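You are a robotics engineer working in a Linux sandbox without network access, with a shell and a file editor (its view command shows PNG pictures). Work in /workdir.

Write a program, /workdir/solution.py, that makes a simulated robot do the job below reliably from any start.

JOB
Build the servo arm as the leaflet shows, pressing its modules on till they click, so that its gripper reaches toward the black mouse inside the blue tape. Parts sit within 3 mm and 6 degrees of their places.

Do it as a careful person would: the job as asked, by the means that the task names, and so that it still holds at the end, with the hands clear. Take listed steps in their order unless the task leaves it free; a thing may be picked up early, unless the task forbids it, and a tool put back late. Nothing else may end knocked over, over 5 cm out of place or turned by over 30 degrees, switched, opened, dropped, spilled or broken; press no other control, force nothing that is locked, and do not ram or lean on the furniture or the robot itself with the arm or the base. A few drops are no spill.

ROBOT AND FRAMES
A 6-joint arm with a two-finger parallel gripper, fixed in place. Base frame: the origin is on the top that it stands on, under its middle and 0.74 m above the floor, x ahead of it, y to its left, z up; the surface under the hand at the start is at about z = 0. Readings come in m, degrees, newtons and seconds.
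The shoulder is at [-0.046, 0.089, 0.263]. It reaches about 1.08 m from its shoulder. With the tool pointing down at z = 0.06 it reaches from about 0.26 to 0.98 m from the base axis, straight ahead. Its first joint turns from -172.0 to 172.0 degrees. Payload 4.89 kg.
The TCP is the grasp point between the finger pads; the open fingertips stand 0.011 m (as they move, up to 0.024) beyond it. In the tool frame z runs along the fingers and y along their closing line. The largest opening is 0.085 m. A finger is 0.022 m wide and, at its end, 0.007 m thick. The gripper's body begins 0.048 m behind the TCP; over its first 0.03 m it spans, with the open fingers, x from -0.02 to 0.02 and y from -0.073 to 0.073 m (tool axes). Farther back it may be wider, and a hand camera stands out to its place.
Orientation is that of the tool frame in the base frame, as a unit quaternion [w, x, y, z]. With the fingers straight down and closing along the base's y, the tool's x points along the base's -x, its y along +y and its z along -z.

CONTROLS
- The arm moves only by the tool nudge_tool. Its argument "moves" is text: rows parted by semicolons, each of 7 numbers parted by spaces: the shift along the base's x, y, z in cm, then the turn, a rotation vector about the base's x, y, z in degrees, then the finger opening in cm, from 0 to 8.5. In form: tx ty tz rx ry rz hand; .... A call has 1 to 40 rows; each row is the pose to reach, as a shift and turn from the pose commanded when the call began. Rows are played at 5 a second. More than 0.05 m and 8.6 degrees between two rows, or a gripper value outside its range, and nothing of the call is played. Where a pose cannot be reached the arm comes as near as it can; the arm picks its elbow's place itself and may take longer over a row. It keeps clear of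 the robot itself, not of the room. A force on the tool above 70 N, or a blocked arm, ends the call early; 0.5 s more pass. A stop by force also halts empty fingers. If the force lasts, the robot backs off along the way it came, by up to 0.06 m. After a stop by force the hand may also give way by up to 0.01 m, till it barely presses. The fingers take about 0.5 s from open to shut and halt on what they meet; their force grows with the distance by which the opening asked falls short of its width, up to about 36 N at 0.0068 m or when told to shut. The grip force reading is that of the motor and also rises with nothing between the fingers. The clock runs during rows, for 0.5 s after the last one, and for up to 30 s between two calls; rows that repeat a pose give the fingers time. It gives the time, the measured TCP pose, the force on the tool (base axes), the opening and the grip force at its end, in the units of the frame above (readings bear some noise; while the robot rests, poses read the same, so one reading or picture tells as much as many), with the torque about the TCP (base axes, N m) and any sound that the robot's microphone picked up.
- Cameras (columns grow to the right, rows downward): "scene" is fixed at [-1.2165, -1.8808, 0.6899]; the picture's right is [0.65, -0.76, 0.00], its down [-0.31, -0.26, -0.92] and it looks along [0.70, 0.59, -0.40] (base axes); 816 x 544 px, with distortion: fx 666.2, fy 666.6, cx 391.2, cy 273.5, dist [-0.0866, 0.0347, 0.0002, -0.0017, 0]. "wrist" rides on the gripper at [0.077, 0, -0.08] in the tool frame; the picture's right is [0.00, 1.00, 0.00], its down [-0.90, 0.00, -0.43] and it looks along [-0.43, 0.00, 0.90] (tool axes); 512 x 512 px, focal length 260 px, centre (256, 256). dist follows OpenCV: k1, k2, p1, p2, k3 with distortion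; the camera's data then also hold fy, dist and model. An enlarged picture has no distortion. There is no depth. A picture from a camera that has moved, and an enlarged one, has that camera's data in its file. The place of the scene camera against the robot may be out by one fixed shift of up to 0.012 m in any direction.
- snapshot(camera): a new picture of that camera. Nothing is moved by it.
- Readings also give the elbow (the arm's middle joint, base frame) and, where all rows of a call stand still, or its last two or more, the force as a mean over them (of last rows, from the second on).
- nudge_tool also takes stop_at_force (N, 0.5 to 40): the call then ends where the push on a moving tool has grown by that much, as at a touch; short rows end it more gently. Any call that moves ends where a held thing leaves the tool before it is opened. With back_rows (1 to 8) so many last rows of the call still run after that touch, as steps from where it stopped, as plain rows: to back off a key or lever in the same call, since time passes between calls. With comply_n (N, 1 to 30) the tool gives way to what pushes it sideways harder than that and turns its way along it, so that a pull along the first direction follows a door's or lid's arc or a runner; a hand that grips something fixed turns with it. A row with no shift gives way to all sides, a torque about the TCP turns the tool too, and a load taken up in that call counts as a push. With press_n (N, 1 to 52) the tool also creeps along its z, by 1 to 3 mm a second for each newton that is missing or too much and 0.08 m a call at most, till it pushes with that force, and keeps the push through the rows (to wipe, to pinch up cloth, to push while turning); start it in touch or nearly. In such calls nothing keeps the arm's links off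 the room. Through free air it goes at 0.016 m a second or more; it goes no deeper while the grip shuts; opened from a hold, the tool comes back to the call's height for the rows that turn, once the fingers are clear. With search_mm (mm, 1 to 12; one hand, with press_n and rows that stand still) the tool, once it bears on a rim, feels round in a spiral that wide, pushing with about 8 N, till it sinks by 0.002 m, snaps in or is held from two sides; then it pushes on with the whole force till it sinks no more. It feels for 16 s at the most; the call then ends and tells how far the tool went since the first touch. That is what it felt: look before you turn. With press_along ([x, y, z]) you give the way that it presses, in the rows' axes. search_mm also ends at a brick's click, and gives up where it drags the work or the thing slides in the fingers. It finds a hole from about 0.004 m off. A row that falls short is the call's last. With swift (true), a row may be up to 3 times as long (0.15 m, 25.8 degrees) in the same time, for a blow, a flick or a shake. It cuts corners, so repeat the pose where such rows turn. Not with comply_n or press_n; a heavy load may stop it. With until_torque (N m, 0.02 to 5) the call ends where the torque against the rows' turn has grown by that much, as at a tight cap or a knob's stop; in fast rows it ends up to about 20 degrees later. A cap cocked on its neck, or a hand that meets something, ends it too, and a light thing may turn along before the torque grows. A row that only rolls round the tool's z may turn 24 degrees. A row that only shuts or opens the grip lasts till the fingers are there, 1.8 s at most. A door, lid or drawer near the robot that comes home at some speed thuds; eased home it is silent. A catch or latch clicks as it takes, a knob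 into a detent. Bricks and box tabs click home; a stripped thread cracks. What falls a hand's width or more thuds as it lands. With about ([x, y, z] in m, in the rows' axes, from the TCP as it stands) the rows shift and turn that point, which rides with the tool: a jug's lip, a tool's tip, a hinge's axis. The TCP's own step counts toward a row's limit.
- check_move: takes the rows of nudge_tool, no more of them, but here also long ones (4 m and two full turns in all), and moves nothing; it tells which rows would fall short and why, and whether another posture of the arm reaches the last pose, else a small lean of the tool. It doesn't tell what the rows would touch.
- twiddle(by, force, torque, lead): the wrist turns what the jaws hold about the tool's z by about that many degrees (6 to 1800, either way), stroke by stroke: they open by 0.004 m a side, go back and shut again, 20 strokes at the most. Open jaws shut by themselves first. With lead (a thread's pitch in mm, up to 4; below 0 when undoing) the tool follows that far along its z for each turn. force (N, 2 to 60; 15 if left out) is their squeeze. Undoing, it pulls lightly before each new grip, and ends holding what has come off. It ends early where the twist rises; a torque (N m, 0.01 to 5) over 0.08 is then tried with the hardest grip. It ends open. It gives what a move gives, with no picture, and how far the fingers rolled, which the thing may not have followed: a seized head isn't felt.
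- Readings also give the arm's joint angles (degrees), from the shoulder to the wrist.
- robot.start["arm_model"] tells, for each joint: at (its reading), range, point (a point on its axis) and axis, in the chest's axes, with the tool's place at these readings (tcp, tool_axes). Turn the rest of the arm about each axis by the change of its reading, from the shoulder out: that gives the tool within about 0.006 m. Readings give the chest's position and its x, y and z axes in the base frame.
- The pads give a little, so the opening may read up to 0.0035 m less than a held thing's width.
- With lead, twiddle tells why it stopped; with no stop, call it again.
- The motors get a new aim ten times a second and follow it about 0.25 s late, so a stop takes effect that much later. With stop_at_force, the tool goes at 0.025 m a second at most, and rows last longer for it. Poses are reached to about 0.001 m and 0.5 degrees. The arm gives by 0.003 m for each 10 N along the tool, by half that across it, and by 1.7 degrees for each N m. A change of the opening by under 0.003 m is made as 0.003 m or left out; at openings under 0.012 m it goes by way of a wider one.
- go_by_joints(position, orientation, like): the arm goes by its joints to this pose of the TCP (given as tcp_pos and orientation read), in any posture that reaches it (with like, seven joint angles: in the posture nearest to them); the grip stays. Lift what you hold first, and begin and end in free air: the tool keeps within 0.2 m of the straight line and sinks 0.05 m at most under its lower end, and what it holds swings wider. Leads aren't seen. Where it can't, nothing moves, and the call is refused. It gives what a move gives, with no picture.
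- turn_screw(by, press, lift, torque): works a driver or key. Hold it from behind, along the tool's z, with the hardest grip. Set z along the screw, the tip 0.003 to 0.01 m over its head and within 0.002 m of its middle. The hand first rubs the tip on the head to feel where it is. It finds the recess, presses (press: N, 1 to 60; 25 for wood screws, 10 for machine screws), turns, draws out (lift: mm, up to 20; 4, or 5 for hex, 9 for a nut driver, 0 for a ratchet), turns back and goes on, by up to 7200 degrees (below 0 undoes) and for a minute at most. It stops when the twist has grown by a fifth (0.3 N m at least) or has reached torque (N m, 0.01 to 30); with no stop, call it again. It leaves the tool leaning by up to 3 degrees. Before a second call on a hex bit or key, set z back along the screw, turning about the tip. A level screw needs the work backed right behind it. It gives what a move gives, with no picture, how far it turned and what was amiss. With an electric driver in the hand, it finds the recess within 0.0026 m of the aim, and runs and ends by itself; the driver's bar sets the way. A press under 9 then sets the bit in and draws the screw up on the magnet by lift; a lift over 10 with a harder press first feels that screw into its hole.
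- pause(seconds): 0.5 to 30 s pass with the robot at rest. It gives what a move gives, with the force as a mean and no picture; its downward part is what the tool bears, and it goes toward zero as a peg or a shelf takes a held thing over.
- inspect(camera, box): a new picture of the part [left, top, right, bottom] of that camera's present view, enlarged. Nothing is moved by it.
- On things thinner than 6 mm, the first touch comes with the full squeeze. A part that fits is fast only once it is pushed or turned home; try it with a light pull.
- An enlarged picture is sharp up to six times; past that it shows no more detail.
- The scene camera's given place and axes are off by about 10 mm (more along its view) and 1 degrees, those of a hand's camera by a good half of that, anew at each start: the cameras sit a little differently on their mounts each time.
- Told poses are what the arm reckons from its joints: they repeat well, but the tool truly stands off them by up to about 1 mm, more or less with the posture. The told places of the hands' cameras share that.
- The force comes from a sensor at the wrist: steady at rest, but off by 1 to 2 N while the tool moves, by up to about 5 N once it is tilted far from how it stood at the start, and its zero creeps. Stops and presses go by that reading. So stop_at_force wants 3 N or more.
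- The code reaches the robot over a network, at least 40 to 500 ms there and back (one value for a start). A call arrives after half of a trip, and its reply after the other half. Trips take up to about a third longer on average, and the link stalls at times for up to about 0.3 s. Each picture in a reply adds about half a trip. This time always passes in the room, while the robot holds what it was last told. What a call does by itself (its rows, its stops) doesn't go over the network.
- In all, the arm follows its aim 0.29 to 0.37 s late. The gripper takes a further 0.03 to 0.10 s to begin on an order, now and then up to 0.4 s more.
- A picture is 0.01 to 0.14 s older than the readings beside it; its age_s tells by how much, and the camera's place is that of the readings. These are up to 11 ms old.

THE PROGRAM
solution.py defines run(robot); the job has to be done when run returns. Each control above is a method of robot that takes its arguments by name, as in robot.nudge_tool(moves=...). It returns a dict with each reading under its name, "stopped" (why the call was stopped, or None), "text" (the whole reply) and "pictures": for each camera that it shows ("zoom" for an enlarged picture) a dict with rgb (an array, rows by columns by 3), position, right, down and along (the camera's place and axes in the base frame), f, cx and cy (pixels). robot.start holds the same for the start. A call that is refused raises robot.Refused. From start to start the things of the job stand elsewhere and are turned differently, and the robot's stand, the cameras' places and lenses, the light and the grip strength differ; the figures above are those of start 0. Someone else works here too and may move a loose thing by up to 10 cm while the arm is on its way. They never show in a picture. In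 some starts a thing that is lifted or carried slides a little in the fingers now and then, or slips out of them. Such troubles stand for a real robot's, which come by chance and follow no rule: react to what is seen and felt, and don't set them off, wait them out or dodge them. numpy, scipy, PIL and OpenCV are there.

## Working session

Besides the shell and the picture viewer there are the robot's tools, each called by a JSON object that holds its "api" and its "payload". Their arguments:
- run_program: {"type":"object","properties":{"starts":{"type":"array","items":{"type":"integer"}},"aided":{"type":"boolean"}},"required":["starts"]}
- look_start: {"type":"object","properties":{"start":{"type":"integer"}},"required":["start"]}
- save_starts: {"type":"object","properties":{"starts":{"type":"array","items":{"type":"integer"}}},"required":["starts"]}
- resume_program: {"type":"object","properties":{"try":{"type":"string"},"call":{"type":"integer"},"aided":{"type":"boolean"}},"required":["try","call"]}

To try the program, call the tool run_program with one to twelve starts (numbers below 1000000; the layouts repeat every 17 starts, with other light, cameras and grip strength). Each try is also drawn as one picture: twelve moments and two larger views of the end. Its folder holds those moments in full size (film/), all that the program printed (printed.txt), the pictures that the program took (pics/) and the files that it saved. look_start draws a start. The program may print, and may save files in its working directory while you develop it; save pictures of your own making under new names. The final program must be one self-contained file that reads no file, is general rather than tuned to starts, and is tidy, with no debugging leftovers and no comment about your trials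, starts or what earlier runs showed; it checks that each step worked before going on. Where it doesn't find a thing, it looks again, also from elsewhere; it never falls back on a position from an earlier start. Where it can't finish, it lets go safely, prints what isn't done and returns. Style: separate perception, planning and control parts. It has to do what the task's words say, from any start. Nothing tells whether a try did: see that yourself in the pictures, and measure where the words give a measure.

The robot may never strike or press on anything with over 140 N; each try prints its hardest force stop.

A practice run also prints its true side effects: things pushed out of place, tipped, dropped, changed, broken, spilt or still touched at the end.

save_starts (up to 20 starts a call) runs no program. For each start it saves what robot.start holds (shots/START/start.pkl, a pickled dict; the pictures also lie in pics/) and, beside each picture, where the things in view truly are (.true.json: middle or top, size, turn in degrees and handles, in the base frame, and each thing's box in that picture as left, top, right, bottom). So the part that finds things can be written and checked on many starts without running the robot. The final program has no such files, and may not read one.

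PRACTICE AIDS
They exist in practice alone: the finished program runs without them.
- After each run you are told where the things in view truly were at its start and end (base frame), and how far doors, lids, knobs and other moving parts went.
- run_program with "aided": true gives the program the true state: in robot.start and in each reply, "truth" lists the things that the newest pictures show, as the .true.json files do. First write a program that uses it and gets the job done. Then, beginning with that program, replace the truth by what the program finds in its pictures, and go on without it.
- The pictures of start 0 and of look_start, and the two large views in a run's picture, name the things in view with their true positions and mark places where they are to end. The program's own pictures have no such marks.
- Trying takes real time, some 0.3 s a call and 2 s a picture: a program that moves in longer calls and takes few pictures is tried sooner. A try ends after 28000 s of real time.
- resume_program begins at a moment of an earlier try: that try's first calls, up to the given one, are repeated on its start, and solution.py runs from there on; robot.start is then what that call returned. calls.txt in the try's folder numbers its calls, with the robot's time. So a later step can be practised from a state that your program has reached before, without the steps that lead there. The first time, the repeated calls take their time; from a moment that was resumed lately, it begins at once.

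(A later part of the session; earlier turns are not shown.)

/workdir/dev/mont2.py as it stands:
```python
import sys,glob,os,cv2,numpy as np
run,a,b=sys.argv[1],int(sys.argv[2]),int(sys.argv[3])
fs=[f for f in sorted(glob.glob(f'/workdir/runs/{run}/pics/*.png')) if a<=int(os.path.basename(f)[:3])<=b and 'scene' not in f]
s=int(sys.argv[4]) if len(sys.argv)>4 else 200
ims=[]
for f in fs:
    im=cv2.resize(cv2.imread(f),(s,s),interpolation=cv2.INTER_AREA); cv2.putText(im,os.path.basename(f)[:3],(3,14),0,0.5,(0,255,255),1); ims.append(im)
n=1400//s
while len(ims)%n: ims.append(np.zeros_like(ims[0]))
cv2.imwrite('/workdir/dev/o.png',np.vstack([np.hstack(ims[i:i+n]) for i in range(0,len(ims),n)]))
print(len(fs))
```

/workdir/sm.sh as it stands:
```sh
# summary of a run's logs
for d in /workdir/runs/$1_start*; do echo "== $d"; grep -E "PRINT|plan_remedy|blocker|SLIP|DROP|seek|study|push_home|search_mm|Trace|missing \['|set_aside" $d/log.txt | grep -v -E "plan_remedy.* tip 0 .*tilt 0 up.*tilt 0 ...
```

{"api": "run_program", "payload": {"starts": [114,115,116,117,118,2040]}}

```text
start 114: the program ran to its end; ended at 909 s after 516 calls; force stops 0; side effects: none; picture: runs/029_start114/film.png
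truly, at the start (base frame, m): arm battery middle [0.446, 0.255, 0.013], turned 81.0 degrees; black mouse middle [0.518, 0.419, 0.016], turned -1.0 degrees; servo controller middle [0.31, 0.312, 0.012], turned 42.0 degrees; red stop button middle [0.411, 0.552, 0.013], turned -1.0 degrees; base servo middle [0.604, 0.11, 0.024], turned -33.0 degrees; turntable middle [0.951, 0.163, 0.012], turned 40.0 degrees; shoulder servo middle [0.939, 0.273, 0.024], turned -79.0 degrees; upper arm link middle [0.845, 0.251, 0.039], turned 41.0 degrees; blue elbow servo middle [0.94, 0.389, 0.024], turned -40.0 degrees; forearm tube middle [0.775, 0.417, 0.013], turned -7.0 degrees; counterweight middle [0.88, 0.324, 0.008], turned 70.0 degrees; wrist servo middle [0.38, 0.139, 0.033], turned 33.0 degrees; small gripper middle [0.318, 0.421, 0.06], turned 114.0 degrees; white camera middle [0.383, 0.421, 0.013], turned -161.0 degrees; board leaflet middle [0.005, 0.579, 0.133], turned 0.0 degrees; green terminal block middle [0.143, 0.38, 0.011], turned 0.0 degrees
truly, at the end (base frame, m): arm battery middle [0.651, 0.222, 0.029], turned 0.0 degrees; black mouse middle [0.57, 0.305, 0.03], turned 0.0 degrees; servo controller middle [0.733, 0.222, 0.029], turned 0.0 degrees; red stop button middle [0.57, 0.222, 0.03], turned -1.0 degrees; base servo middle [0.72, 0.305, 0.04], turned 0.0 degrees; turntable middle [0.73, 0.305, 0.066], turned -1.0 degrees; shoulder servo middle [0.738, 0.305, 0.091], turned -1.0 degrees; upper arm link middle [0.73, 0.305, 0.144], turned 0.0 degrees; blue elbow servo middle [0.737, 0.305, 0.197], turned 0.0 degrees; forearm tube middle [0.691, 0.305, 0.223], turned 0.0 degrees; counterweight middle [0.76, 0.305, 0.234], turned 0.0 degrees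; wrist servo middle [0.595, 0.305, 0.215], turned -1.0 degrees; small gripper middle [0.57, 0.306, 0.162], turned 0.0 degrees; white camera middle [0.595, 0.306, 0.251], turned 0.0 degrees; arm base board middle [0.655, 0.27, 0.019], turned 0.0 degrees
The servo arm is built.

start 115: the program ran to its end; ended at 674 s after 423 calls; force stops 0; side effects: none; picture: runs/029_start115/film.png
truly, at the start (base frame, m): arm battery middle [0.198, 0.3, 0.013], turned -48.0 degrees; black mouse middle [0.523, 0.409, 0.016], turned 18.0 degrees; servo controller middle [0.173, 0.165, 0.012], turned 70.0 degrees; red stop button middle [0.192, 0.468, 0.013], turned -104.0 degrees; base servo middle [0.771, 0.412, 0.024], turned 123.0 degrees; turntable middle [0.779, 0.172, 0.012], turned -49.0 degrees; shoulder servo middle [0.864, 0.082, 0.024], turned 27.0 degrees; upper arm link middle [0.924, 0.25, 0.039], turned 18.0 degrees; blue elbow servo middle [0.786, 0.329, 0.024], turned 8.0 degrees; forearm tube middle [0.869, 0.466, 0.013], turned -91.0 degrees; counterweight middle [0.87, 0.3, 0.008], turned -4.0 degrees; wrist servo middle [0.341, 0.329, 0.033], turned 157.0 degrees; small gripper middle [0.471, 0.14, 0.06], turned -79.0 degrees; white camera middle [0.265, 0.352, 0.013], turned -137.0 degrees; green terminal block middle [0.097, 0.355, 0.011], turned 0.0 degrees; wooden gripper stand middle [0.255, 0.215, 0.047], turned 0.0 degrees
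truly, at the end (base frame, m): arm battery middle [0.55, 0.222, 0.029], turned 0.0 degrees; black mouse middle [0.47, 0.305, 0.03], turned 0.0 degrees; servo controller middle [0.633, 0.222, 0.029], turned 0.0 degrees; red stop button middle [0.47, 0.222, 0.03], turned -90.0 degrees; base servo middle [0.62, 0.305, 0.04], turned 0.0 degrees; turntable middle [0.63, 0.305, 0.066], turned -1.0 degrees; shoulder servo middle [0.637, 0.305, 0.091], turned 0.0 degrees; upper arm link middle [0.63, 0.305, 0.144], turned 0.0 degrees; blue elbow servo middle [0.637, 0.305, 0.197], turned 0.0 degrees; forearm tube middle [0.59, 0.305, 0.223], turned 0.0 degrees; counterweight middle [0.659, 0.305, 0.234], turned 0.0 degrees; wrist servo middle [0.494, 0.304, 0.215], turned 0.0 degrees; small gripper middle [0.47, 0.305, 0.162], turned 0.0 degrees; white camera middle [0.494, 0.305, 0.251], turned 0.0 degrees; arm leaflet middle [0.565, 0.585, 0.133], turned -1.0 degrees; arm base board middle [0.555, 0.27, 0.019], turned 0.0 degrees
The servo arm is built.

start 116: the program ran to its end; ended at 1131 s after 607 calls; force stops 0; side effects: none; picture: runs/029_start116/film.png
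truly, at the start (base frame, m): black mouse middle [0.371, 0.131, 0.016], turned 11.0 degrees; base servo middle [0.913, 0.376, 0.024], turned 66.0 degrees; turntable middle [0.77, 0.003, 0.012], turned 125.0 degrees; shoulder servo middle [0.939, 0.3, 0.024], turned -138.0 degrees; upper arm link middle [0.713, 0.135, 0.039], turned -50.0 degrees; blue elbow servo middle [1.012, 0.141, 0.024], turned 149.0 degrees; forearm tube middle [0.641, 0.43, 0.013], turned -5.0 degrees; counterweight middle [0.851, 0.446, 0.008], turned -79.0 degrees; wrist servo middle [0.479, 0.113, 0.033], turned -20.0 degrees; white camera middle [0.366, 0.263, 0.013], turned 180.0 degrees; wooden gripper stand middle [0.305, 0.215, 0.047], turned 0.0 degrees; arm base board middle [0.605, 0.27, 0.019], turned 0.0 degrees
truly, at the end (base frame, m): arm battery middle [0.601, 0.222, 0.029], turned 0.0 degrees; black mouse middle [0.52, 0.305, 0.03], turned -1.0 degrees; servo controller middle [0.684, 0.222, 0.029], turned 0.0 degrees; red stop button middle [0.521, 0.222, 0.03], turned 2.0 degrees; base servo middle [0.671, 0.305, 0.04], turned 0.0 degrees; turntable middle [0.68, 0.305, 0.066], turned 180.0 degrees; shoulder servo middle [0.688, 0.305, 0.091], turned 0.0 degrees; upper arm link middle [0.68, 0.305, 0.144], turned 0.0 degrees; blue elbow servo middle [0.687, 0.305, 0.197], turned 0.0 degrees; forearm tube middle [0.641, 0.305, 0.223], turned 0.0 degrees; counterweight middle [0.71, 0.305, 0.234], turned 0.0 degrees; wrist servo middle [0.545, 0.304, 0.215], turned -1.0 degrees; small gripper middle [0.52, 0.305, 0.162], turned 0.0 degrees; white camera middle [0.545, 0.305, 0.251], turned 0.0 degrees; arm base board middle [0.606, 0.27, 0.019], turned 0.0 degrees
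Trying again: the fingers did not close on the turntable.
Trying again: the part slipped out of the fingers.
Trying again: the part slipped out of the fingers.
Trying again: the part slipped out of the fingers.
The servo arm is built.

start 117: the program ran to its end; ended at 1061 s after 545 calls; force stops 0; side effects: none; picture: runs/029_start117/film.png
truly, at the start (base frame, m): arm battery middle [0.225, 0.432, 0.013], turned -52.0 degrees; black mouse middle [0.469, 0.091, 0.016], turned -177.0 degrees; servo controller middle [0.332, 0.15, 0.012], turned 82.0 degrees; red stop button middle [0.382, 0.428, 0.013], turned -42.0 degrees; base servo middle [0.581, 0.133, 0.024], turned 56.0 degrees; turntable middle [0.977, 0.248, 0.012], turned 168.0 degrees; shoulder servo middle [0.754, 0.035, 0.024], turned -77.0 degrees; upper arm link middle [0.765, 0.519, 0.039], turned -67.0 degrees; blue elbow servo middle [0.873, 0.361, 0.024], turned -19.0 degrees; forearm tube middle [0.661, 0.392, 0.013], turned -3.0 degrees; counterweight middle [0.83, 0.209, 0.008], turned 120.0 degrees; wrist servo middle [0.338, 0.319, 0.033], turned -13.0 degrees; small gripper middle [0.168, 0.356, 0.06], turned 52.0 degrees; white camera middle [0.257, 0.373, 0.013], turned 8.0 degrees; wooden gripper stand middle [0.255, 0.215, 0.047], turned 0.0 degrees; arm leaflet middle [0.508, 0.569, 0.133], turned -2.0 degrees
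truly, at the end (base frame, m): arm battery middle [0.551, 0.222, 0.029], turned 0.0 degrees; black mouse middle [0.471, 0.305, 0.03], turned -1.0 degrees; servo controller middle [0.633, 0.222, 0.029], turned 0.0 degrees; red stop button middle [0.47, 0.222, 0.03], turned -91.0 degrees; base servo middle [0.62, 0.305, 0.04], turned 0.0 degrees; turntable middle [0.63, 0.305, 0.066], turned -180.0 degrees; shoulder servo middle [0.638, 0.305, 0.091], turned 0.0 degrees; upper arm link middle [0.63, 0.305, 0.144], turned 0.0 degrees; blue elbow servo middle [0.637, 0.305, 0.197], turned 0.0 degrees; forearm tube middle [0.591, 0.305, 0.223], turned 0.0 degrees; counterweight middle [0.66, 0.305, 0.234], turned 0.0 degrees; wrist servo middle [0.495, 0.304, 0.215], turned 0.0 degrees; small gripper middle [0.47, 0.305, 0.162], turned 0.0 degrees; white camera middle [0.495, 0.305, 0.251], turned 0.0 degrees; arm base board middle [0.555, 0.27, 0.019], turned 0.0 degrees
Trying again: the part slipped out of the fingers.
Trying again: the part slipped out of the fingers.
Trying again: the part slipped out of the fingers.
The servo arm is built.

start 118: the program ran to its end; ended at 766 s after 465 calls; force stops 0; side effects: none; picture: runs/029_start118/film.png
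truly, at the start (base frame, m): arm battery middle [0.45, 0.035, 0.013], turned -97.0 degrees; black mouse middle [0.355, 0.271, 0.016], turned -55.0 degrees; servo controller middle [0.23, 0.252, 0.012], turned -69.0 degrees; red stop button middle [0.58, 0.027, 0.013], turned 40.0 degrees; base servo middle [0.654, 0.052, 0.024], turned 127.0 degrees; turntable middle [0.759, 0.051, 0.012], turned 174.0 degrees; shoulder servo middle [0.845, 0.271, 0.024], turned -71.0 degrees; upper arm link middle [0.872, 0.367, 0.039], turned -121.0 degrees; blue elbow servo middle [0.927, 0.216, 0.024], turned 156.0 degrees; forearm tube middle [0.588, 0.382, 0.013], turned -14.0 degrees; counterweight middle [1.045, 0.225, 0.008], turned -120.0 degrees; wrist servo middle [0.424, 0.384, 0.033], turned 20.0 degrees; small gripper middle [0.253, 0.366, 0.06], turned -172.0 degrees; white camera middle [0.429, 0.188, 0.013], turned 98.0 degrees; arm leaflet middle [0.573, 0.534, 0.133], turned -1.0 degrees; green terminal block middle [0.147, 0.305, 0.011], turned 0.0 degrees
truly, at the end (base frame, m): arm battery middle [0.601, 0.171, 0.029], turned 0.0 degrees; black mouse middle [0.52, 0.254, 0.03], turned 0.0 degrees; servo controller middle [0.683, 0.172, 0.029], turned 0.0 degrees; red stop button middle [0.52, 0.172, 0.03], turned -1.0 degrees; base servo middle [0.67, 0.255, 0.04], turned 0.0 degrees; turntable middle [0.68, 0.255, 0.066], turned -180.0 degrees; shoulder servo middle [0.688, 0.255, 0.091], turned 0.0 degrees; upper arm link middle [0.68, 0.255, 0.144], turned 180.0 degrees; blue elbow servo middle [0.687, 0.255, 0.197], turned 0.0 degrees; forearm tube middle [0.641, 0.255, 0.223], turned 0.0 degrees; counterweight middle [0.709, 0.255, 0.234], turned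 0.0 degrees; wrist servo middle [0.545, 0.254, 0.215], turned 0.0 degrees; small gripper middle [0.52, 0.255, 0.162], turned 180.0 degrees; white camera middle [0.544, 0.255, 0.251], turned 0.0 degrees; arm base board middle [0.605, 0.22, 0.019], turned 0.0 degrees
Trying again: the part slipped out of the fingers.
The servo arm is built.

start 2040: the program ran to its end; ended at 866 s after 558 calls; force stops 0; side effects: none; picture: runs/029_start2040/film.png
truly, at the start (base frame, m): black mouse middle [0.584, 0.326, 0.016], turned -173.0 degrees; servo controller middle [0.394, -0.067, 0.012], turned 57.0 degrees; base servo middle [0.847, 0.147, 0.024], turned 128.0 degrees; turntable middle [1.055, 0.096, 0.012], turned -108.0 degrees; shoulder servo middle [0.916, 0.137, 0.024], turned -169.0 degrees; upper arm link middle [0.785, 0.047, 0.039], turned -89.0 degrees; blue elbow servo middle [0.932, -0.027, 0.024], turned 68.0 degrees; forearm tube middle [0.798, 0.328, 0.013], turned 1.0 degrees; counterweight middle [0.867, 0.216, 0.008], turned 36.0 degrees; wrist servo middle [0.597, -0.066, 0.033], turned -27.0 degrees; small gripper middle [0.643, 0.016, 0.06], turned 55.0 degrees; white camera middle [0.382, 0.253, 0.013], turned -60.0 degrees; wooden gripper stand middle [0.355, 0.115, 0.047], turned 0.0 degrees
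truly, at the end (base frame, m): arm battery middle [0.65, 0.122, 0.029], turned 0.0 degrees; black mouse middle [0.57, 0.205, 0.03], turned 0.0 degrees; servo controller middle [0.733, 0.122, 0.029], turned 0.0 degrees; red stop button middle [0.57, 0.122, 0.03], turned 179.0 degrees; base servo middle [0.72, 0.205, 0.04], turned -1.0 degrees; turntable middle [0.73, 0.205, 0.066], turned 179.0 degrees; shoulder servo middle [0.738, 0.205, 0.091], turned 0.0 degrees; upper arm link middle [0.73, 0.205, 0.144], turned 0.0 degrees; blue elbow servo middle [0.737, 0.205, 0.197], turned 0.0 degrees; forearm tube middle [0.691, 0.205, 0.223], turned 0.0 degrees; counterweight middle [0.76, 0.205, 0.234], turned 0.0 degrees; wrist servo middle [0.595, 0.204, 0.215], turned 0.0 degrees; small gripper middle [0.57, 0.205, 0.162], turned 0.0 degrees; white camera middle [0.594, 0.205, 0.251], turned 0.0 degrees; arm base board middle [0.655, 0.17, 0.019], turned 0.0 degrees
Trying again: the part slipped out of the fingers.
Trying again: the part slipped out of the fingers.
Trying again: the part slipped out of the fingers.
The servo arm is built.
```

```bash
cd /workdir; grep -c "slipped" runs/02[789]_start*/printed.txt | tr '\n' ' ' | sed 's#runs/##g; s#/printed.txt##g'; echo; grep -H -B1 -A0 "SLIP" runs/02[0-6]_start*/log.txt | grep SLIP | sed 's#runs/##; s#/log.txt##' | cut -c1-150; ls -d runs/02[0-6]_start* | wc -l; cp solution.py dev/final_027.py; md5sum solution.py
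```

```text
027_start102:1 027_start103:1 027_start104:0 027_start105:0 027_start106:1 027_start107:2 028_start108:1 028_start109:0 028_start110:1 028_start111:0 028_start112:1 028_start113:1 029_start114:0 029_start115:0 029_start116:3 029_start117:3 029_start118:1 029_start2040:3 
021_start0:[108 200s] SLIP mouse [576.2 221.4  74.5]
021_start3:[158 284s] SLIP stop button [570.4 224.3  90.2]
023_start12:[90 148s] SLIP battery [445.9 255.   62. ]
023_start12:[325 526s] SLIP forearm [783.  416.5  54.7]
023_start12:[425 719s] SLIP elbow servo [886.2 162.4 257.9]
023_start12:[667 1241s] SLIP forearm [882.9 386.6 166.8]
023_start14:[279 449s] SLIP elbow servo [907.4 107.   58.8]
023_start16:[114 186s] SLIP mouse [289.3 273.5  63.9]
023_start16:[139 222s] SLIP mouse [289.7 273.2  63.3]
023_start16:[164 258s] SLIP mouse [290.  271.9  63.9]
024_start12:[347 568s] SLIP elbow servo [887.6 153.6 256.1]
025_start17:[355 569s] SLIP shoulder servo [912.3 143.2 160.8]
025_start17:[533 837s] SLIP forearm [837.  327.8  52.8]
025_start17:[1304 2552s] SLIP gripper [642.6  16.1 319.1]
025_start17:[1373 2659s] SLIP gripper [665.2  92.9 408.9]
025_start23:[440 821s] SLIP base servo [ 641.7 -384.   123.9]
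025_start23:[820 1519s] SLIP counterweight [ 692.5 -433.   297.9]
025_start23:[916 1703s] SLIP counterweight [ 603.1 -412.8  190. ]
025_start23:[1372 2635s] SLIP counterweight [ 767.7 -470.5  281.6]
29
1250bb03170b0c728bc66c83bb91b7d0  solution.py
```

```bash
cd /workdir && python dev/mont2.py 029_start117 88 560 116
```

```text
89
```

View /workdir/dev/o.png

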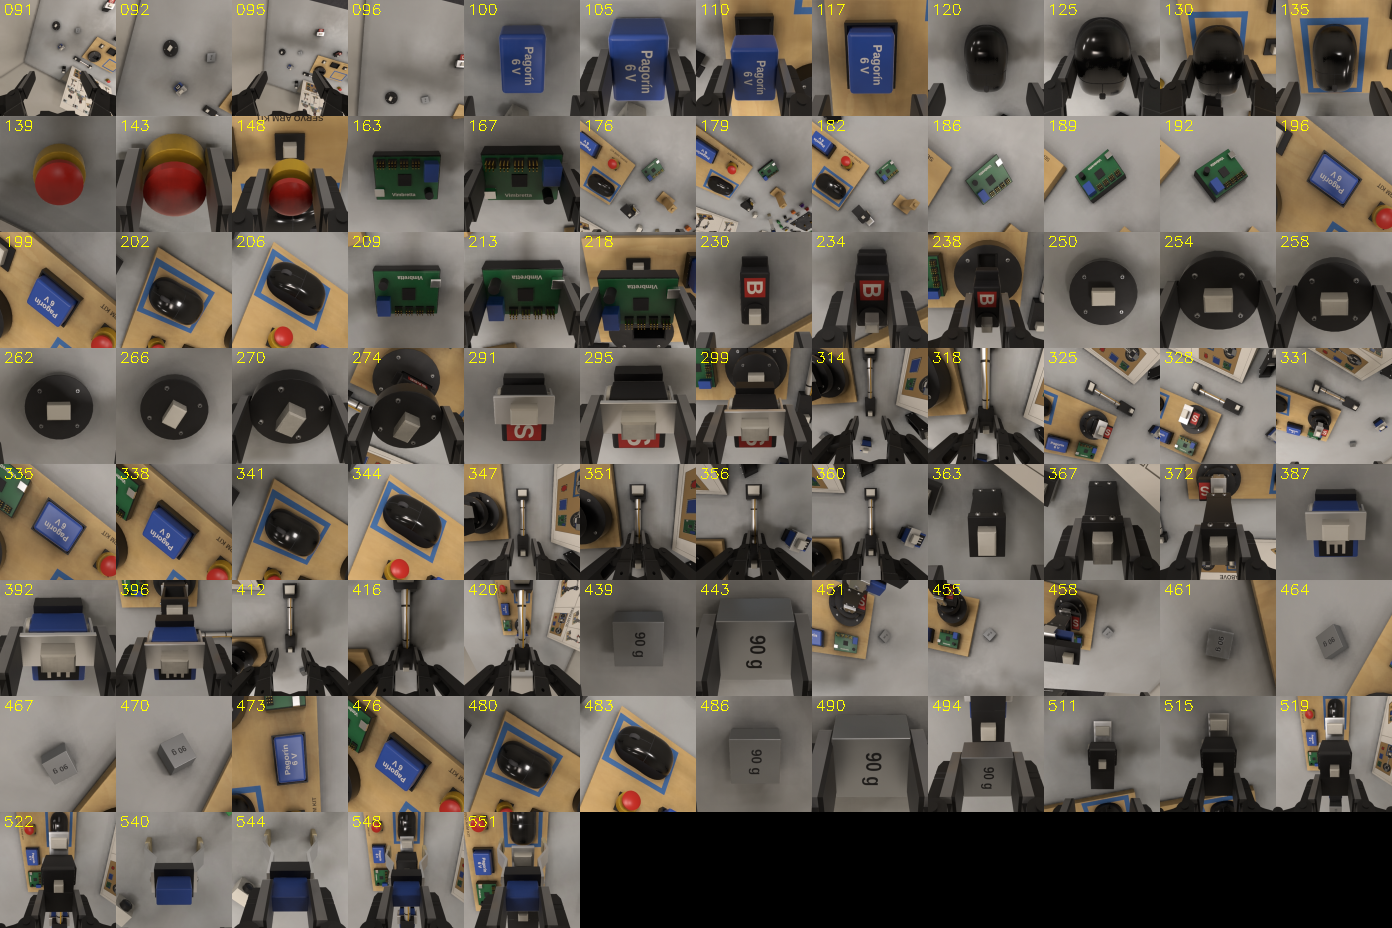

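{"api": "run_program", "payload": {"starts": [31007,48211,77345,120988,254321,333333,415926,535897,602214,718281,866025,999331]}}

```text
start 31007: the program ran to its end; ended at 745 s after 465 calls; force stops 0; side effects: none; picture: runs/030_start31007/film.png
truly, at the start (base frame, m): arm battery middle [0.45, 0.035, 0.013], turned -97.0 degrees; black mouse middle [0.355, 0.271, 0.016], turned -55.0 degrees; red stop button middle [0.58, 0.027, 0.013], turned 40.0 degrees; base servo middle [0.654, 0.052, 0.024], turned 127.0 degrees; turntable middle [0.759, 0.051, 0.012], turned 174.0 degrees; shoulder servo middle [0.845, 0.271, 0.024], turned -71.0 degrees; upper arm link middle [0.872, 0.367, 0.039], turned -121.0 degrees; blue elbow servo middle [0.927, 0.216, 0.024], turned 156.0 degrees; forearm tube middle [0.588, 0.382, 0.013], turned -14.0 degrees; counterweight middle [1.045, 0.225, 0.008], turned -120.0 degrees; wrist servo middle [0.424, 0.384, 0.033], turned 20.0 degrees; white camera middle [0.429, 0.188, 0.013], turned 98.0 degrees; arm leaflet middle [0.573, 0.534, 0.133], turned -1.0 degrees; arm base board middle [0.605, 0.22, 0.019], turned 0.0 degrees; wooden gripper stand middle [0.305, 0.165, 0.047], turned 0.0 degrees
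truly, at the end (base frame, m): arm battery middle [0.601, 0.172, 0.029], turned 0.0 degrees; black mouse middle [0.52, 0.255, 0.03], turned 0.0 degrees; servo controller middle [0.683, 0.172, 0.029], turned 0.0 degrees; red stop button middle [0.52, 0.172, 0.03], turned -1.0 degrees; base servo middle [0.67, 0.255, 0.04], turned 0.0 degrees; turntable middle [0.68, 0.255, 0.066], turned 180.0 degrees; shoulder servo middle [0.687, 0.255, 0.091], turned 0.0 degrees; upper arm link middle [0.68, 0.255, 0.144], turned 180.0 degrees; blue elbow servo middle [0.687, 0.255, 0.197], turned 0.0 degrees; forearm tube middle [0.64, 0.255, 0.223], turned 0.0 degrees; counterweight middle [0.709, 0.255, 0.234], turned 0.0 degrees; wrist servo middle [0.544, 0.254, 0.215], turned 0.0 degrees; small gripper middle [0.52, 0.255, 0.162], turned 180.0 degrees; white camera middle [0.544, 0.255, 0.251], turned 0.0 degrees; arm base board middle [0.605, 0.22, 0.019], turned 0.0 degrees
Trying again: the fingers did not close on the battery.
The servo arm is built.

start 48211: the program ran to its end; ended at 678 s after 421 calls; force stops 0; side effects: none; picture: runs/030_start48211/film.png
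truly, at the start (base frame, m): arm battery middle [0.45, 0.035, 0.013], turned -97.0 degrees; black mouse middle [0.355, 0.271, 0.016], turned -55.0 degrees; servo controller middle [0.23, 0.252, 0.012], turned -69.0 degrees; red stop button middle [0.58, 0.027, 0.013], turned 40.0 degrees; base servo middle [0.654, 0.052, 0.024], turned 127.0 degrees; turntable middle [0.759, 0.051, 0.012], turned 174.0 degrees; shoulder servo middle [0.845, 0.271, 0.024], turned -71.0 degrees; upper arm link middle [0.872, 0.367, 0.039], turned -121.0 degrees; blue elbow servo middle [0.927, 0.216, 0.024], turned 156.0 degrees; forearm tube middle [0.588, 0.382, 0.013], turned -14.0 degrees; counterweight middle [1.045, 0.225, 0.008], turned -120.0 degrees; wrist servo middle [0.424, 0.384, 0.033], turned 20.0 degrees; small gripper middle [0.253, 0.366, 0.06], turned -172.0 degrees; white camera middle [0.429, 0.188, 0.013], turned 98.0 degrees; wooden gripper stand middle [0.305, 0.165, 0.047], turned 0.0 degrees; green terminal block middle [0.147, 0.305, 0.011], turned 0.0 degrees
truly, at the end (base frame, m): arm battery middle [0.6, 0.172, 0.029], turned 0.0 degrees; black mouse middle [0.52, 0.255, 0.03], turned 0.0 degrees; servo controller middle [0.683, 0.172, 0.029], turned 0.0 degrees; red stop button middle [0.52, 0.172, 0.03], turned -1.0 degrees; base servo middle [0.67, 0.255, 0.04], turned 0.0 degrees; turntable middle [0.68, 0.255, 0.066], turned 180.0 degrees; shoulder servo middle [0.688, 0.255, 0.091], turned 0.0 degrees; upper arm link middle [0.68, 0.255, 0.144], turned 180.0 degrees; blue elbow servo middle [0.687, 0.255, 0.197], turned 0.0 degrees; forearm tube middle [0.641, 0.255, 0.223], turned 0.0 degrees; counterweight middle [0.71, 0.255, 0.234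], turned 0.0 degrees; wrist servo middle [0.545, 0.255, 0.215], turned 0.0 degrees; small gripper middle [0.52, 0.256, 0.162], turned 180.0 degrees; white camera middle [0.545, 0.256, 0.251], turned 0.0 degrees; arm base board middle [0.605, 0.22, 0.019], turned 0.0 degrees
The servo arm is built.

start 77345: the program ran to its end; ended at 949 s after 502 calls; force stops 0; side effects: none; picture: runs/030_start77345/film.png
truly, at the start (base frame, m): arm battery middle [0.446, 0.255, 0.013], turned 81.0 degrees; black mouse middle [0.517, 0.419, 0.016], turned -1.0 degrees; servo controller middle [0.31, 0.312, 0.012], turned 42.0 degrees; red stop button middle [0.411, 0.553, 0.013], turned -1.0 degrees; base servo middle [0.604, 0.11, 0.024], turned -33.0 degrees; turntable middle [0.95, 0.163, 0.012], turned 40.0 degrees; shoulder servo middle [0.939, 0.273, 0.024], turned -79.0 degrees; upper arm link middle [0.844, 0.251, 0.039], turned 41.0 degrees; blue elbow servo middle [0.94, 0.389, 0.024], turned -40.0 degrees; forearm tube middle [0.775, 0.417, 0.013], turned -7.0 degrees; counterweight middle [0.88, 0.324, 0.008], turned 70.0 degrees; wrist servo middle [0.38, 0.14, 0.033], turned 33.0 degrees; small gripper middle [0.318, 0.421, 0.06], turned 114.0 degrees; white camera middle [0.383, 0.421, 0.013], turned -161.0 degrees; wooden gripper stand middle [0.355, 0.215, 0.047], turned 0.0 degrees; arm base board middle [0.655, 0.27, 0.019], turned 0.0 degrees
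truly, at the end (base frame, m): arm battery middle [0.651, 0.222, 0.029], turned 0.0 degrees; black mouse middle [0.569, 0.304, 0.03], turned 0.0 degrees; servo controller middle [0.733, 0.222, 0.029], turned -1.0 degrees; red stop button middle [0.57, 0.222, 0.03], turned 1.0 degrees; base servo middle [0.72, 0.305, 0.04], turned 0.0 degrees; turntable middle [0.73, 0.305, 0.066], turned 0.0 degrees; shoulder servo middle [0.738, 0.305, 0.091], turned 0.0 degrees; upper arm link middle [0.73, 0.305, 0.144], turned 0.0 degrees; blue elbow servo middle [0.737, 0.305, 0.197], turned 0.0 degrees; forearm tube middle [0.691, 0.305, 0.223], turned 0.0 degrees; counterweight middle [0.76, 0.305, 0.234], turned 0.0 degrees; wrist servo middle [0.595, 0.305, 0.215], turned 0.0 degrees; small gripper middle [0.57, 0.306, 0.162], turned 0.0 degrees; white camera middle [0.594, 0.306, 0.251], turned -1.0 degrees; arm base board middle [0.655, 0.27, 0.019], turned 0.0 degrees; arm leaflet middle [0.673, 0.574, 0.133], turned 4.0 degrees
The servo arm is built.

start 120988: the program ran to its end; ended at 742 s after 465 calls; force stops 0; side effects: none; picture: runs/030_start120988/film.png
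truly, at the start (base frame, m): arm battery middle [0.45, 0.035, 0.013], turned -97.0 degrees; black mouse middle [0.355, 0.271, 0.016], turned -55.0 degrees; servo controller middle [0.23, 0.252, 0.012], turned -69.0 degrees; red stop button middle [0.58, 0.028, 0.013], turned 40.0 degrees; base servo middle [0.654, 0.052, 0.024], turned 127.0 degrees; turntable middle [0.759, 0.051, 0.012], turned 174.0 degrees; shoulder servo middle [0.845, 0.271, 0.024], turned -71.0 degrees; upper arm link middle [0.872, 0.368, 0.039], turned -121.0 degrees; blue elbow servo middle [0.927, 0.217, 0.024], turned 156.0 degrees; forearm tube middle [0.588, 0.383, 0.013], turned -14.0 degrees; counterweight middle [1.045, 0.226, 0.008], turned -120.0 degrees; wrist servo middle [0.424, 0.384, 0.033], turned 20.0 degrees; small gripper middle [0.253, 0.366, 0.06], turned -171.0 degrees; white camera middle [0.429, 0.188, 0.013], turned 98.0 degrees; arm base board middle [0.605, 0.22, 0.019], turned 0.0 degrees; arm leaflet middle [0.573, 0.534, 0.133], turned -1.0 degrees
truly, at the end (base frame, m): arm battery middle [0.6, 0.172, 0.029], turned 0.0 degrees; black mouse middle [0.52, 0.256, 0.03], turned 0.0 degrees; servo controller middle [0.683, 0.172, 0.029], turned 0.0 degrees; red stop button middle [0.52, 0.172, 0.03], turned 0.0 degrees; base servo middle [0.67, 0.255, 0.04], turned 0.0 degrees; turntable middle [0.68, 0.255, 0.066], turned 180.0 degrees; shoulder servo middle [0.688, 0.255, 0.091], turned 0.0 degrees; upper arm link middle [0.68, 0.255, 0.144], turned -180.0 degrees; blue elbow servo middle [0.687, 0.255, 0.197], turned 0.0 degrees; forearm tube middle [0.641, 0.255, 0.223], turned 0.0 degrees; counterweight middle [0.709, 0.255, 0.234], turned 0.0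 degrees; wrist servo middle [0.545, 0.255, 0.215], turned 0.0 degrees; small gripper middle [0.52, 0.256, 0.162], turned -180.0 degrees; white camera middle [0.544, 0.256, 0.251], turned 0.0 degrees; arm base board middle [0.605, 0.22, 0.019], turned 0.0 degrees
Trying again: the fingers did not close on the battery.
The servo arm is built.

start 254321: the program ran to its end; ended at 1469 s after 730 calls; force stops 0; side effects: none; picture: runs/030_start254321/film.png
truly, at the start (base frame, m): arm battery middle [0.355, 0.308, 0.013], turned -16.0 degrees; black mouse middle [0.446, 0.368, 0.016], turned -79.0 degrees; servo controller middle [0.598, -0.013, 0.012], turned -92.0 degrees; red stop button middle [0.301, 0.379, 0.013], turned -103.0 degrees; base servo middle [0.84, 0.347, 0.024], turned -35.0 degrees; turntable middle [0.678, 0.063, 0.012], turned -68.0 degrees; shoulder servo middle [0.835, 0.282, 0.024], turned -173.0 degrees; upper arm link middle [0.856, 0.214, 0.039], turned -116.0 degrees; blue elbow servo middle [1.001, 0.217, 0.024], turned 151.0 degrees; forearm tube middle [0.63, 0.391, 0.013], turned 10.0 degrees; counterweight middle [0.789, 0.147, 0.008], turned -133.0 degrees; wrist servo middle [0.269, 0.275, 0.033], turned -128.0 degrees; small gripper middle [0.414, 0.118, 0.06], turned -131.0 degrees; white camera middle [0.377, 0.393, 0.013], turned -168.0 degrees; wooden gripper stand middle [0.305, 0.165, 0.047], turned 0.0 degrees; arm base board middle [0.605, 0.22, 0.019], turned 0.0 degrees
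truly, at the end (base frame, m): arm battery middle [0.598, 0.177, 0.029], turned -2.0 degrees; black mouse middle [0.52, 0.262, 0.03], turned -1.0 degrees; servo controller middle [0.681, 0.175, 0.029], turned -2.0 degrees; red stop button middle [0.518, 0.18, 0.03], turned 177.0 degrees; base servo middle [0.67, 0.258, 0.04], turned -2.0 degrees; turntable middle [0.68, 0.258, 0.066], turned -2.0 degrees; shoulder servo middle [0.688, 0.258, 0.091], turned -2.0 degrees; upper arm link middle [0.68, 0.258, 0.144], turned -2.0 degrees; blue elbow servo middle [0.687, 0.258, 0.197], turned -2.0 degrees; forearm tube middle [0.641, 0.259, 0.223], turned -2.0 degrees; counterweight middle [0.71, 0.257, 0.234], turned -2.0 degrees; wrist servo middle [0.545, 0.262, 0.215], turned -2.0 degrees; small gripper middle [0.52, 0.264, 0.162], turned 178.0 degrees; white camera middle [0.545, 0.263, 0.251], turned -2.0 degrees; arm base board middle [0.604, 0.225, 0.019], turned -2.0 degrees
Trying again: the stop button is not home.
Trying again: the board is not where it was.
Trying again: the part slipped out of the fingers.
Trying again: the part slipped out of the fingers.
The servo arm is built.

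start 333333: the program ran to its end; ended at 812 s after 474 calls; force stops 0; side effects: none; picture: runs/030_start333333/film.png
truly, at the start (base frame, m): arm battery middle [0.386, 0.363, 0.013], turned 78.0 degrees; black mouse middle [0.371, 0.131, 0.016], turned 11.0 degrees; servo controller middle [0.298, 0.33, 0.012], turned 59.0 degrees; red stop button middle [0.443, 0.417, 0.013], turned -17.0 degrees; base servo middle [0.913, 0.376, 0.024], turned 66.0 degrees; turntable middle [0.77, 0.003, 0.012], turned 125.0 degrees; shoulder servo middle [0.939, 0.299, 0.024], turned -138.0 degrees; upper arm link middle [0.713, 0.135, 0.039], turned -50.0 degrees; blue elbow servo middle [1.012, 0.141, 0.024], turned 149.0 degrees; forearm tube middle [0.641, 0.43, 0.013], turned -5.0 degrees; counterweight middle [0.851, 0.446, 0.008], turned -79.0 degrees; wrist servo middle [0.479, 0.113, 0.033], turned -20.0 degrees; small gripper middle [0.308, 0.455, 0.06], turned 30.0 degrees; white camera middle [0.366, 0.263, 0.013], turned 180.0 degrees; board leaflet middle [-0.045, 0.579, 0.133], turned 0.0 degrees; green terminal block middle [0.147, 0.355, 0.011], turned 0.0 degrees
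truly, at the end (base frame, m): arm battery middle [0.601, 0.222, 0.029], turned 0.0 degrees; black mouse middle [0.52, 0.305, 0.03], turned 0.0 degrees; servo controller middle [0.683, 0.222, 0.029], turned 0.0 degrees; red stop button middle [0.52, 0.222, 0.03], turned 2.0 degrees; base servo middle [0.67, 0.305, 0.04], turned 0.0 degrees; turntable middle [0.68, 0.305, 0.066], turned 180.0 degrees; shoulder servo middle [0.688, 0.305, 0.091], turned 0.0 degrees; upper arm link middle [0.68, 0.305, 0.144], turned 0.0 degrees; blue elbow servo middle [0.687, 0.305, 0.197], turned 0.0 degrees; forearm tube middle [0.641, 0.305, 0.223], turned 0.0 degrees; counterweight middle [0.71, 0.305, 0.234], turned 0.0 degrees; wrist servo middle [0.545, 0.304, 0.215], turned 0.0 degrees; small gripper middle [0.52, 0.305, 0.162], turned 0.0 degrees; white camera middle [0.545, 0.305, 0.251], turned 0.0 degrees; arm base board middle [0.605, 0.27, 0.019], turned 0.0 degrees
The servo arm is built.

start 415926: the program ran to its end; ended at 1038 s after 633 calls; force stops 0; side effects: none; picture: runs/030_start415926/film.png
truly, at the start (base frame, m): arm battery middle [0.437, -0.127, 0.013], turned -79.0 degrees; black mouse middle [0.526, -0.043, 0.016], turned 47.0 degrees; servo controller middle [0.271, -0.177, 0.012], turned 167.0 degrees; red stop button middle [0.488, -0.362, 0.013], turned 14.0 degrees; base servo middle [0.802, -0.302, 0.024], turned -95.0 degrees; turntable middle [0.73, -0.477, 0.012], turned 19.0 degrees; shoulder servo middle [0.671, -0.536, 0.024], turned 86.0 degrees; upper arm link middle [0.827, -0.528, 0.039], turned -98.0 degrees; blue elbow servo middle [0.941, -0.268, 0.024], turned -115.0 degrees; forearm tube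 middle [0.976, -0.519, 0.013], turned -152.0 degrees; counterweight middle [0.523, -0.44, 0.008], turned 157.0 degrees; wrist servo middle [0.649, -0.13, 0.033], turned -58.0 degrees; small gripper middle [0.531, 0.12, 0.06], turned 169.0 degrees; white camera middle [0.695, -0.195, 0.013], turned 101.0 degrees; arm base board middle [0.583, -0.272, 0.019], turned -45.0 degrees; wooden gripper stand middle [0.332, -0.099, 0.047], turned -45.0 degrees
truly, at the end (base frame, m): arm battery middle [0.546, -0.303, 0.029], turned -45.0 degrees; black mouse middle [0.549, -0.187, 0.03], turned -46.0 degrees; servo controller middle [0.605, -0.361, 0.029], turned -45.0 degrees; red stop button middle [0.49, -0.246, 0.03], turned 43.0 degrees; base servo middle [0.654, -0.294, 0.04], turned -45.0 degrees; turntable middle [0.661, -0.301, 0.066], turned -45.0 degrees; shoulder servo middle [0.667, -0.306, 0.091], turned -45.0 degrees; upper arm link middle [0.661, -0.3, 0.144], turned -45.0 degrees; blue elbow servo middle [0.666, -0.306, 0.197], turned -45.0 degrees; forearm tube middle [0.633, -0.273, 0.223], turned -45.0 degrees; counterweight middle [0.682, -0.321, 0.234], turned -45.0 degrees; wrist servo middle [0.565, -0.205, 0.215], turned -45.0 degrees; small gripper middle [0.548, -0.187, 0.162], turned 135.0 degrees; white camera middle [0.565, -0.205, 0.251], turned -45.0 degrees; arm base board middle [0.584, -0.272, 0.019], turned -45.0 degrees
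The servo arm is built.

start 535897: the program ran to its end; ended at 859 s after 495 calls; force stops 0; side effects: none; picture: runs/030_start535897/film.png
truly, at the start (base frame, m): arm battery middle [0.381, -0.338, 0.013], turned -105.0 degrees; black mouse middle [0.543, -0.425, 0.016], turned -167.0 degrees; servo controller middle [0.312, -0.11, 0.012], turned 140.0 degrees; red stop button middle [0.647, -0.057, 0.013], turned -117.0 degrees; base servo middle [0.866, -0.428, 0.024], turned -135.0 degrees; turntable middle [0.867, -0.536, 0.012], turned -59.0 degrees; shoulder servo middle [0.862, -0.641, 0.024], turned -26.0 degrees; upper arm link middle [0.647, -0.579, 0.039], turned -76.0 degrees; blue elbow servo middle [0.978, -0.333, 0.024], turned -172.0 degrees; forearm tube middle [0.734, -0.147, 0.013], turned -53.0 degrees; counterweight middle [0.664, -0.468, 0.008], turned -176.0 degrees; wrist servo middle [0.541, 0.038, 0.033], turned -76.0 degrees; small gripper middle [0.556, -0.095, 0.06], turned -41.0 degrees; white camera middle [0.473, -0.161, 0.013], turned -171.0 degrees; arm leaflet middle [0.872, -0.054, 0.133], turned -45.0 degrees; wooden gripper stand middle [0.403, -0.099, 0.047], turned -45.0 degrees
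truly, at the end (base frame, m): arm battery middle [0.617, -0.303, 0.029], turned -45.0 degrees; black mouse middle [0.619, -0.188, 0.03], turned -45.0 degrees; servo controller middle [0.676, -0.362, 0.029], turned -45.0 degrees; red stop button middle [0.56, -0.246, 0.03], turned -134.0 degrees; base servo middle [0.725, -0.294, 0.04], turned -45.0 degrees; turntable middle [0.732, -0.301, 0.066], turned -45.0 degrees; shoulder servo middle [0.737, -0.306, 0.091], turned -45.0 degrees; upper arm link middle [0.732, -0.301, 0.144], turned -45.0 degrees; blue elbow servo middle [0.737, -0.306, 0.197], turned -45.0 degrees; forearm tube middle [0.704, -0.273, 0.223], turned -45.0 degrees; counterweight middle [0.753, -0.322, 0.234], turned -45.0 degrees; wrist servo middle [0.636, -0.205, 0.215], turned -45.0 degrees; small gripper middle [0.619, -0.187, 0.162], turned -45.0 degrees; white camera middle [0.636, -0.204, 0.251], turned -45.0 degrees; arm base board middle [0.654, -0.272, 0.019], turned -45.0 degrees
Trying again: the shoulder servo has moved far in the fingers.
The servo arm is built.

start 602214: the program ran to its end; ended at 853 s after 489 calls; force stops 0; side effects: none; picture: runs/030_start602214/film.png
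truly, at the start (base frame, m): arm battery middle [0.381, -0.338, 0.013], turned -105.0 degrees; black mouse middle [0.543, -0.425, 0.016], turned -167.0 degrees; servo controller middle [0.312, -0.11, 0.012], turned 140.0 degrees; red stop button middle [0.647, -0.057, 0.013], turned -117.0 degrees; base servo middle [0.866, -0.428, 0.024], turned -135.0 degrees; turntable middle [0.867, -0.536, 0.012], turned -59.0 degrees; shoulder servo middle [0.862, -0.641, 0.024], turned -26.0 degrees; upper arm link middle [0.647, -0.579, 0.039], turned -76.0 degrees; blue elbow servo middle [0.978, -0.333, 0.024], turned -172.0 degrees; forearm tube middle [0.734, -0.147, 0.013], turned -53.0 degrees; counterweight middle [0.664, -0.468, 0.008], turned -176.0 degrees; wrist servo middle [0.541, 0.038, 0.033], turned -76.0 degrees; small gripper middle [0.556, -0.095, 0.06], turned -41.0 degrees; white camera middle [0.473, -0.161, 0.013], turned -171.0 degrees; wooden gripper stand middle [0.403, -0.099, 0.047], turned -45.0 degrees; arm base board middle [0.654, -0.272, 0.019], turned -45.0 degrees
truly, at the end (base frame, m): arm battery middle [0.617, -0.303, 0.029], turned -45.0 degrees; black mouse middle [0.619, -0.188, 0.03], turned -44.0 degrees; servo controller middle [0.675, -0.361, 0.029], turned -45.0 degrees; red stop button middle [0.56, -0.246, 0.03], turned -134.0 degrees; base servo middle [0.725, -0.294, 0.04], turned -45.0 degrees; turntable middle [0.732, -0.301, 0.066], turned -45.0 degrees; shoulder servo middle [0.737, -0.306, 0.091], turned -45.0 degrees; upper arm link middle [0.732, -0.3, 0.144], turned -45.0 degrees; blue elbow servo middle [0.737, -0.306, 0.197], turned -45.0 degrees; forearm tube middle [0.704, -0.273, 0.223], turned -45.0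 degrees; counterweight middle [0.753, -0.321, 0.234], turned -45.0 degrees; wrist servo middle [0.636, -0.205, 0.215], turned -45.0 degrees; small gripper middle [0.619, -0.187, 0.162], turned -45.0 degrees; white camera middle [0.636, -0.204, 0.251], turned -45.0 degrees; arm base board middle [0.654, -0.272, 0.019], turned -45.0 degrees
The servo arm is built.

start 718281: the program ran to its end; ended at 976 s after 584 calls; force stops 0; side effects: none; picture: runs/030_start718281/film.png
truly, at the start (base frame, m): arm battery middle [0.386, 0.363, 0.013], turned 78.0 degrees; black mouse middle [0.371, 0.131, 0.016], turned 11.0 degrees; servo controller middle [0.298, 0.33, 0.012], turned 59.0 degrees; red stop button middle [0.443, 0.417, 0.013], turned -17.0 degrees; base servo middle [0.913, 0.376, 0.024], turned 66.0 degrees; turntable middle [0.77, 0.003, 0.012], turned 125.0 degrees; shoulder servo middle [0.939, 0.299, 0.024], turned -138.0 degrees; upper arm link middle [0.713, 0.135, 0.039], turned -50.0 degrees; blue elbow servo middle [1.012, 0.141, 0.024], turned 149.0 degrees; forearm tube middle [0.641, 0.43, 0.013], turned -5.0 degrees; counterweight middle [0.851, 0.446, 0.008], turned -79.0 degrees; wrist servo middle [0.479, 0.113, 0.033], turned -20.0 degrees; small gripper middle [0.308, 0.455, 0.06], turned 30.0 degrees; white camera middle [0.366, 0.263, 0.013], turned 180.0 degrees; arm leaflet middle [0.605, 0.578, 0.133], turned 0.0 degrees; arm base board middle [0.605, 0.27, 0.019], turned 0.0 degrees
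truly, at the end (base frame, m): arm battery middle [0.601, 0.222, 0.029], turned 0.0 degrees; black mouse middle [0.52, 0.304, 0.03], turned 0.0 degrees; servo controller middle [0.684, 0.222, 0.029], turned 0.0 degrees; red stop button middle [0.521, 0.222, 0.03], turned 1.0 degrees; base servo middle [0.671, 0.305, 0.04], turned 0.0 degrees; turntable middle [0.681, 0.305, 0.066], turned -180.0 degrees; shoulder servo middle [0.688, 0.305, 0.091], turned 0.0 degrees; upper arm link middle [0.68, 0.305, 0.144], turned 0.0 degrees; blue elbow servo middle [0.688, 0.305, 0.197], turned 0.0 degrees; forearm tube middle [0.641, 0.305, 0.223], turned 0.0 degrees; counterweight middle [0.71, 0.305, 0.234], turned 0.0 degrees; wrist servo middle [0.545, 0.304, 0.215], turned 0.0 degrees; small gripper middle [0.52, 0.305, 0.162], turned 0.0 degrees; white camera middle [0.545, 0.305, 0.251], turned 0.0 degrees; arm base board middle [0.606, 0.27, 0.019], turned 0.0 degrees
Trying again: the part slipped out of the fingers.
Trying again: the part slipped out of the fingers.
The servo arm is built.

start 866025: the program ran to its end; ended at 868 s after 516 calls; force stops 0; side effects: none; picture: runs/030_start866025/film.png
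truly, at the start (base frame, m): arm battery middle [0.472, -0.138, 0.013], turned 134.0 degrees; black mouse middle [0.692, -0.19, 0.016], turned 128.0 degrees; servo controller middle [0.4, -0.367, 0.012], turned -164.0 degrees; red stop button middle [0.498, -0.021, 0.013], turned -105.0 degrees; base servo middle [0.584, -0.628, 0.024], turned 116.0 degrees; turntable middle [0.92, -0.562, 0.012], turned 50.0 degrees; shoulder servo middle [0.863, -0.668, 0.024], turned -36.0 degrees; upper arm link middle [0.529, -0.426, 0.039], turned 23.0 degrees; blue elbow servo middle [1.027, -0.373, 0.024], turned 12.0 degrees; forearm tube middle [0.798, -0.308, 0.013], turned -47.0 degrees; counterweight middle [0.72, -0.567, 0.008], turned -59.0 degrees; wrist servo middle [0.546, -0.078, 0.033], turned 85.0 degrees; small gripper middle [0.339, -0.086, 0.06], turned -60.0 degrees; white camera middle [0.505, -0.201, 0.013], turned 151.0 degrees; wooden gripper stand middle [0.403, -0.17, 0.047], turned -45.0 degrees; arm base board middle [0.654, -0.343, 0.019], turned -45.0 degrees
truly, at the end (base frame, m): arm battery middle [0.617, -0.373, 0.029], turned -45.0 degrees; black mouse middle [0.619, -0.258, 0.03], turned -45.0 degrees; servo controller middle [0.676, -0.432, 0.029], turned -45.0 degrees; red stop button middle [0.56, -0.317, 0.03], turned -136.0 degrees; base servo middle [0.725, -0.364, 0.04], turned -45.0 degrees; turntable middle [0.732, -0.371, 0.066], turned 135.0 degrees; shoulder servo middle [0.737, -0.377, 0.091], turned -45.0 degrees; upper arm link middle [0.732, -0.371, 0.144], turned -45.0 degrees; blue elbow servo middle [0.737, -0.376, 0.197], turned -45.0 degrees; forearm tube middle [0.704, -0.343, 0.223], turned -45.0 degrees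; counterweight middle [0.753, -0.392, 0.234], turned -45.0 degrees; wrist servo middle [0.636, -0.276, 0.215], turned -45.0 degrees; small gripper middle [0.619, -0.258, 0.162], turned -45.0 degrees; white camera middle [0.636, -0.275, 0.251], turned -45.0 degrees; arm base board middle [0.654, -0.343, 0.019], turned -45.0 degrees; arm leaflet middle [0.872, -0.145, 0.133], turned -42.0 degrees
The servo arm is built.

start 999331: the program ran to its end; ended at 837 s after 502 calls; force stops 0; side effects: none; picture: runs/030_start999331/film.png
truly, at the start (base frame, m): arm battery middle [0.445, 0.2, 0.013], turned 4.0 degrees; black mouse middle [0.459, 0.431, 0.016], turned 178.0 degrees; servo controller middle [0.302, 0.113, 0.012], turned -155.0 degrees; red stop button middle [0.47, 0.054, 0.013], turned -8.0 degrees; base servo middle [0.921, 0.334, 0.024], turned 83.0 degrees; turntable middle [0.977, 0.182, 0.012], turned 120.0 degrees; shoulder servo middle [0.889, 0.095, 0.024], turned -17.0 degrees; upper arm link middle [0.816, 0.437, 0.039], turned 146.0 degrees; blue elbow servo middle [0.972, 0.465, 0.024], turned -63.0 degrees; forearm tube middle [0.661, 0.418, 0.013], turned -20.0 degrees; counterweight middle [0.853, 0.271, 0.008], turned -64.0 degrees; wrist servo middle [0.415, 0.282, 0.033], turned -165.0 degrees; small gripper middle [0.346, 0.401, 0.06], turned -113.0 degrees; white camera middle [0.53, 0.131, 0.013], turned -166.0 degrees; wooden gripper stand middle [0.355, 0.215, 0.047], turned 0.0 degrees; orange relay middle [0.195, 0.25, 0.011], turned 0.0 degrees
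truly, at the end (base frame, m): arm battery middle [0.65, 0.222, 0.029], turned 0.0 degrees; black mouse middle [0.57, 0.305, 0.03], turned 0.0 degrees; servo controller middle [0.733, 0.222, 0.029], turned 0.0 degrees; red stop button middle [0.57, 0.222, 0.03], turned -2.0 degrees; base servo middle [0.72, 0.305, 0.04], turned 0.0 degrees; turntable middle [0.73, 0.305, 0.066], turned 180.0 degrees; shoulder servo middle [0.738, 0.305, 0.091], turned 0.0 degrees; upper arm link middle [0.73, 0.305, 0.144], turned 180.0 degrees; blue elbow servo middle [0.737, 0.305, 0.197], turned 0.0 degrees; forearm tube middle [0.691, 0.305, 0.223], turned 0.0 degrees; counterweight middle [0.76, 0.305, 0.234], turned 0.0 degrees; wrist servo middle [0.595, 0.304, 0.215], turned 0.0 degrees; small gripper middle [0.57, 0.306, 0.162], turned 180.0 degrees; white camera middle [0.595, 0.305, 0.251], turned 0.0 degrees; arm base board middle [0.655, 0.27, 0.019], turned 0.0 degrees
The servo arm is built.
```

```bash
cd /workdir && python dev/mont2.py 030_start254321 125 260 175; awk '$1>=135 && $1<=215 {printf "%s:%s:%s ",$1,$2,substr($4,1,1)}' runs/030_start254321/calls.txt
```

```text
20
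135:264.0:n 136:266.4:n 137:268.8:n 138:271.1:n 139:273.5:n 140:275.8:n 141:278.3:n 142:280.6:n 143:283.0:n 144:285.3:n 145:287.7:n 146:290.1:n 147:292.5:n 148:294.8:n 149:297.2:n 150:299.1:n 151:315.5:n 152:317.4:n 153:319.4:n 154:321.3:n 155:323.2:n 156:324.8:n 157:326.6:n 158:328.6:n 159:329.0:c 160:333.6:n 161:338.7:n 162:340.6:n 163:342.6:n 164:344.6:n 165:346.6:n 166:348.2:n 167:349.8:n 168:351.7:n 169:352.1:i 170:353.8:n 171:355.9:n 172:356.2:c 173:361.4:n 174:361.6:i 175:362.1:c 176:364.6:n 177:364.9:i 178:365.4:c 179:368.4:n 180:368.7:i 181:374.7:c 182:382.9:n 183:383.2:i 184:385.5:n 185:388.1:n 186:390.1:n 187:390.5:i 188:392.6:n 189:393.0:c 190:397.8:n 191:398.1:i 192:402.3:n 193:404.0:n 194:406.0:n 195:406.4:i 196:407.9:c 197:415.3:n 198:415.6:i 199:417.8:n 200:420.5:n 201:422.4:n 202:422.7:i 203:424.7:n 204:425.2:c 205:429.4:n 206:429.8:i 207:433.8:n 208:435.5:n 209:437.5:n 210:437.9:c 211:442.2:n 212:442.6:i 213:443.1:c 214:445.5:n 215:445.8:i 
```

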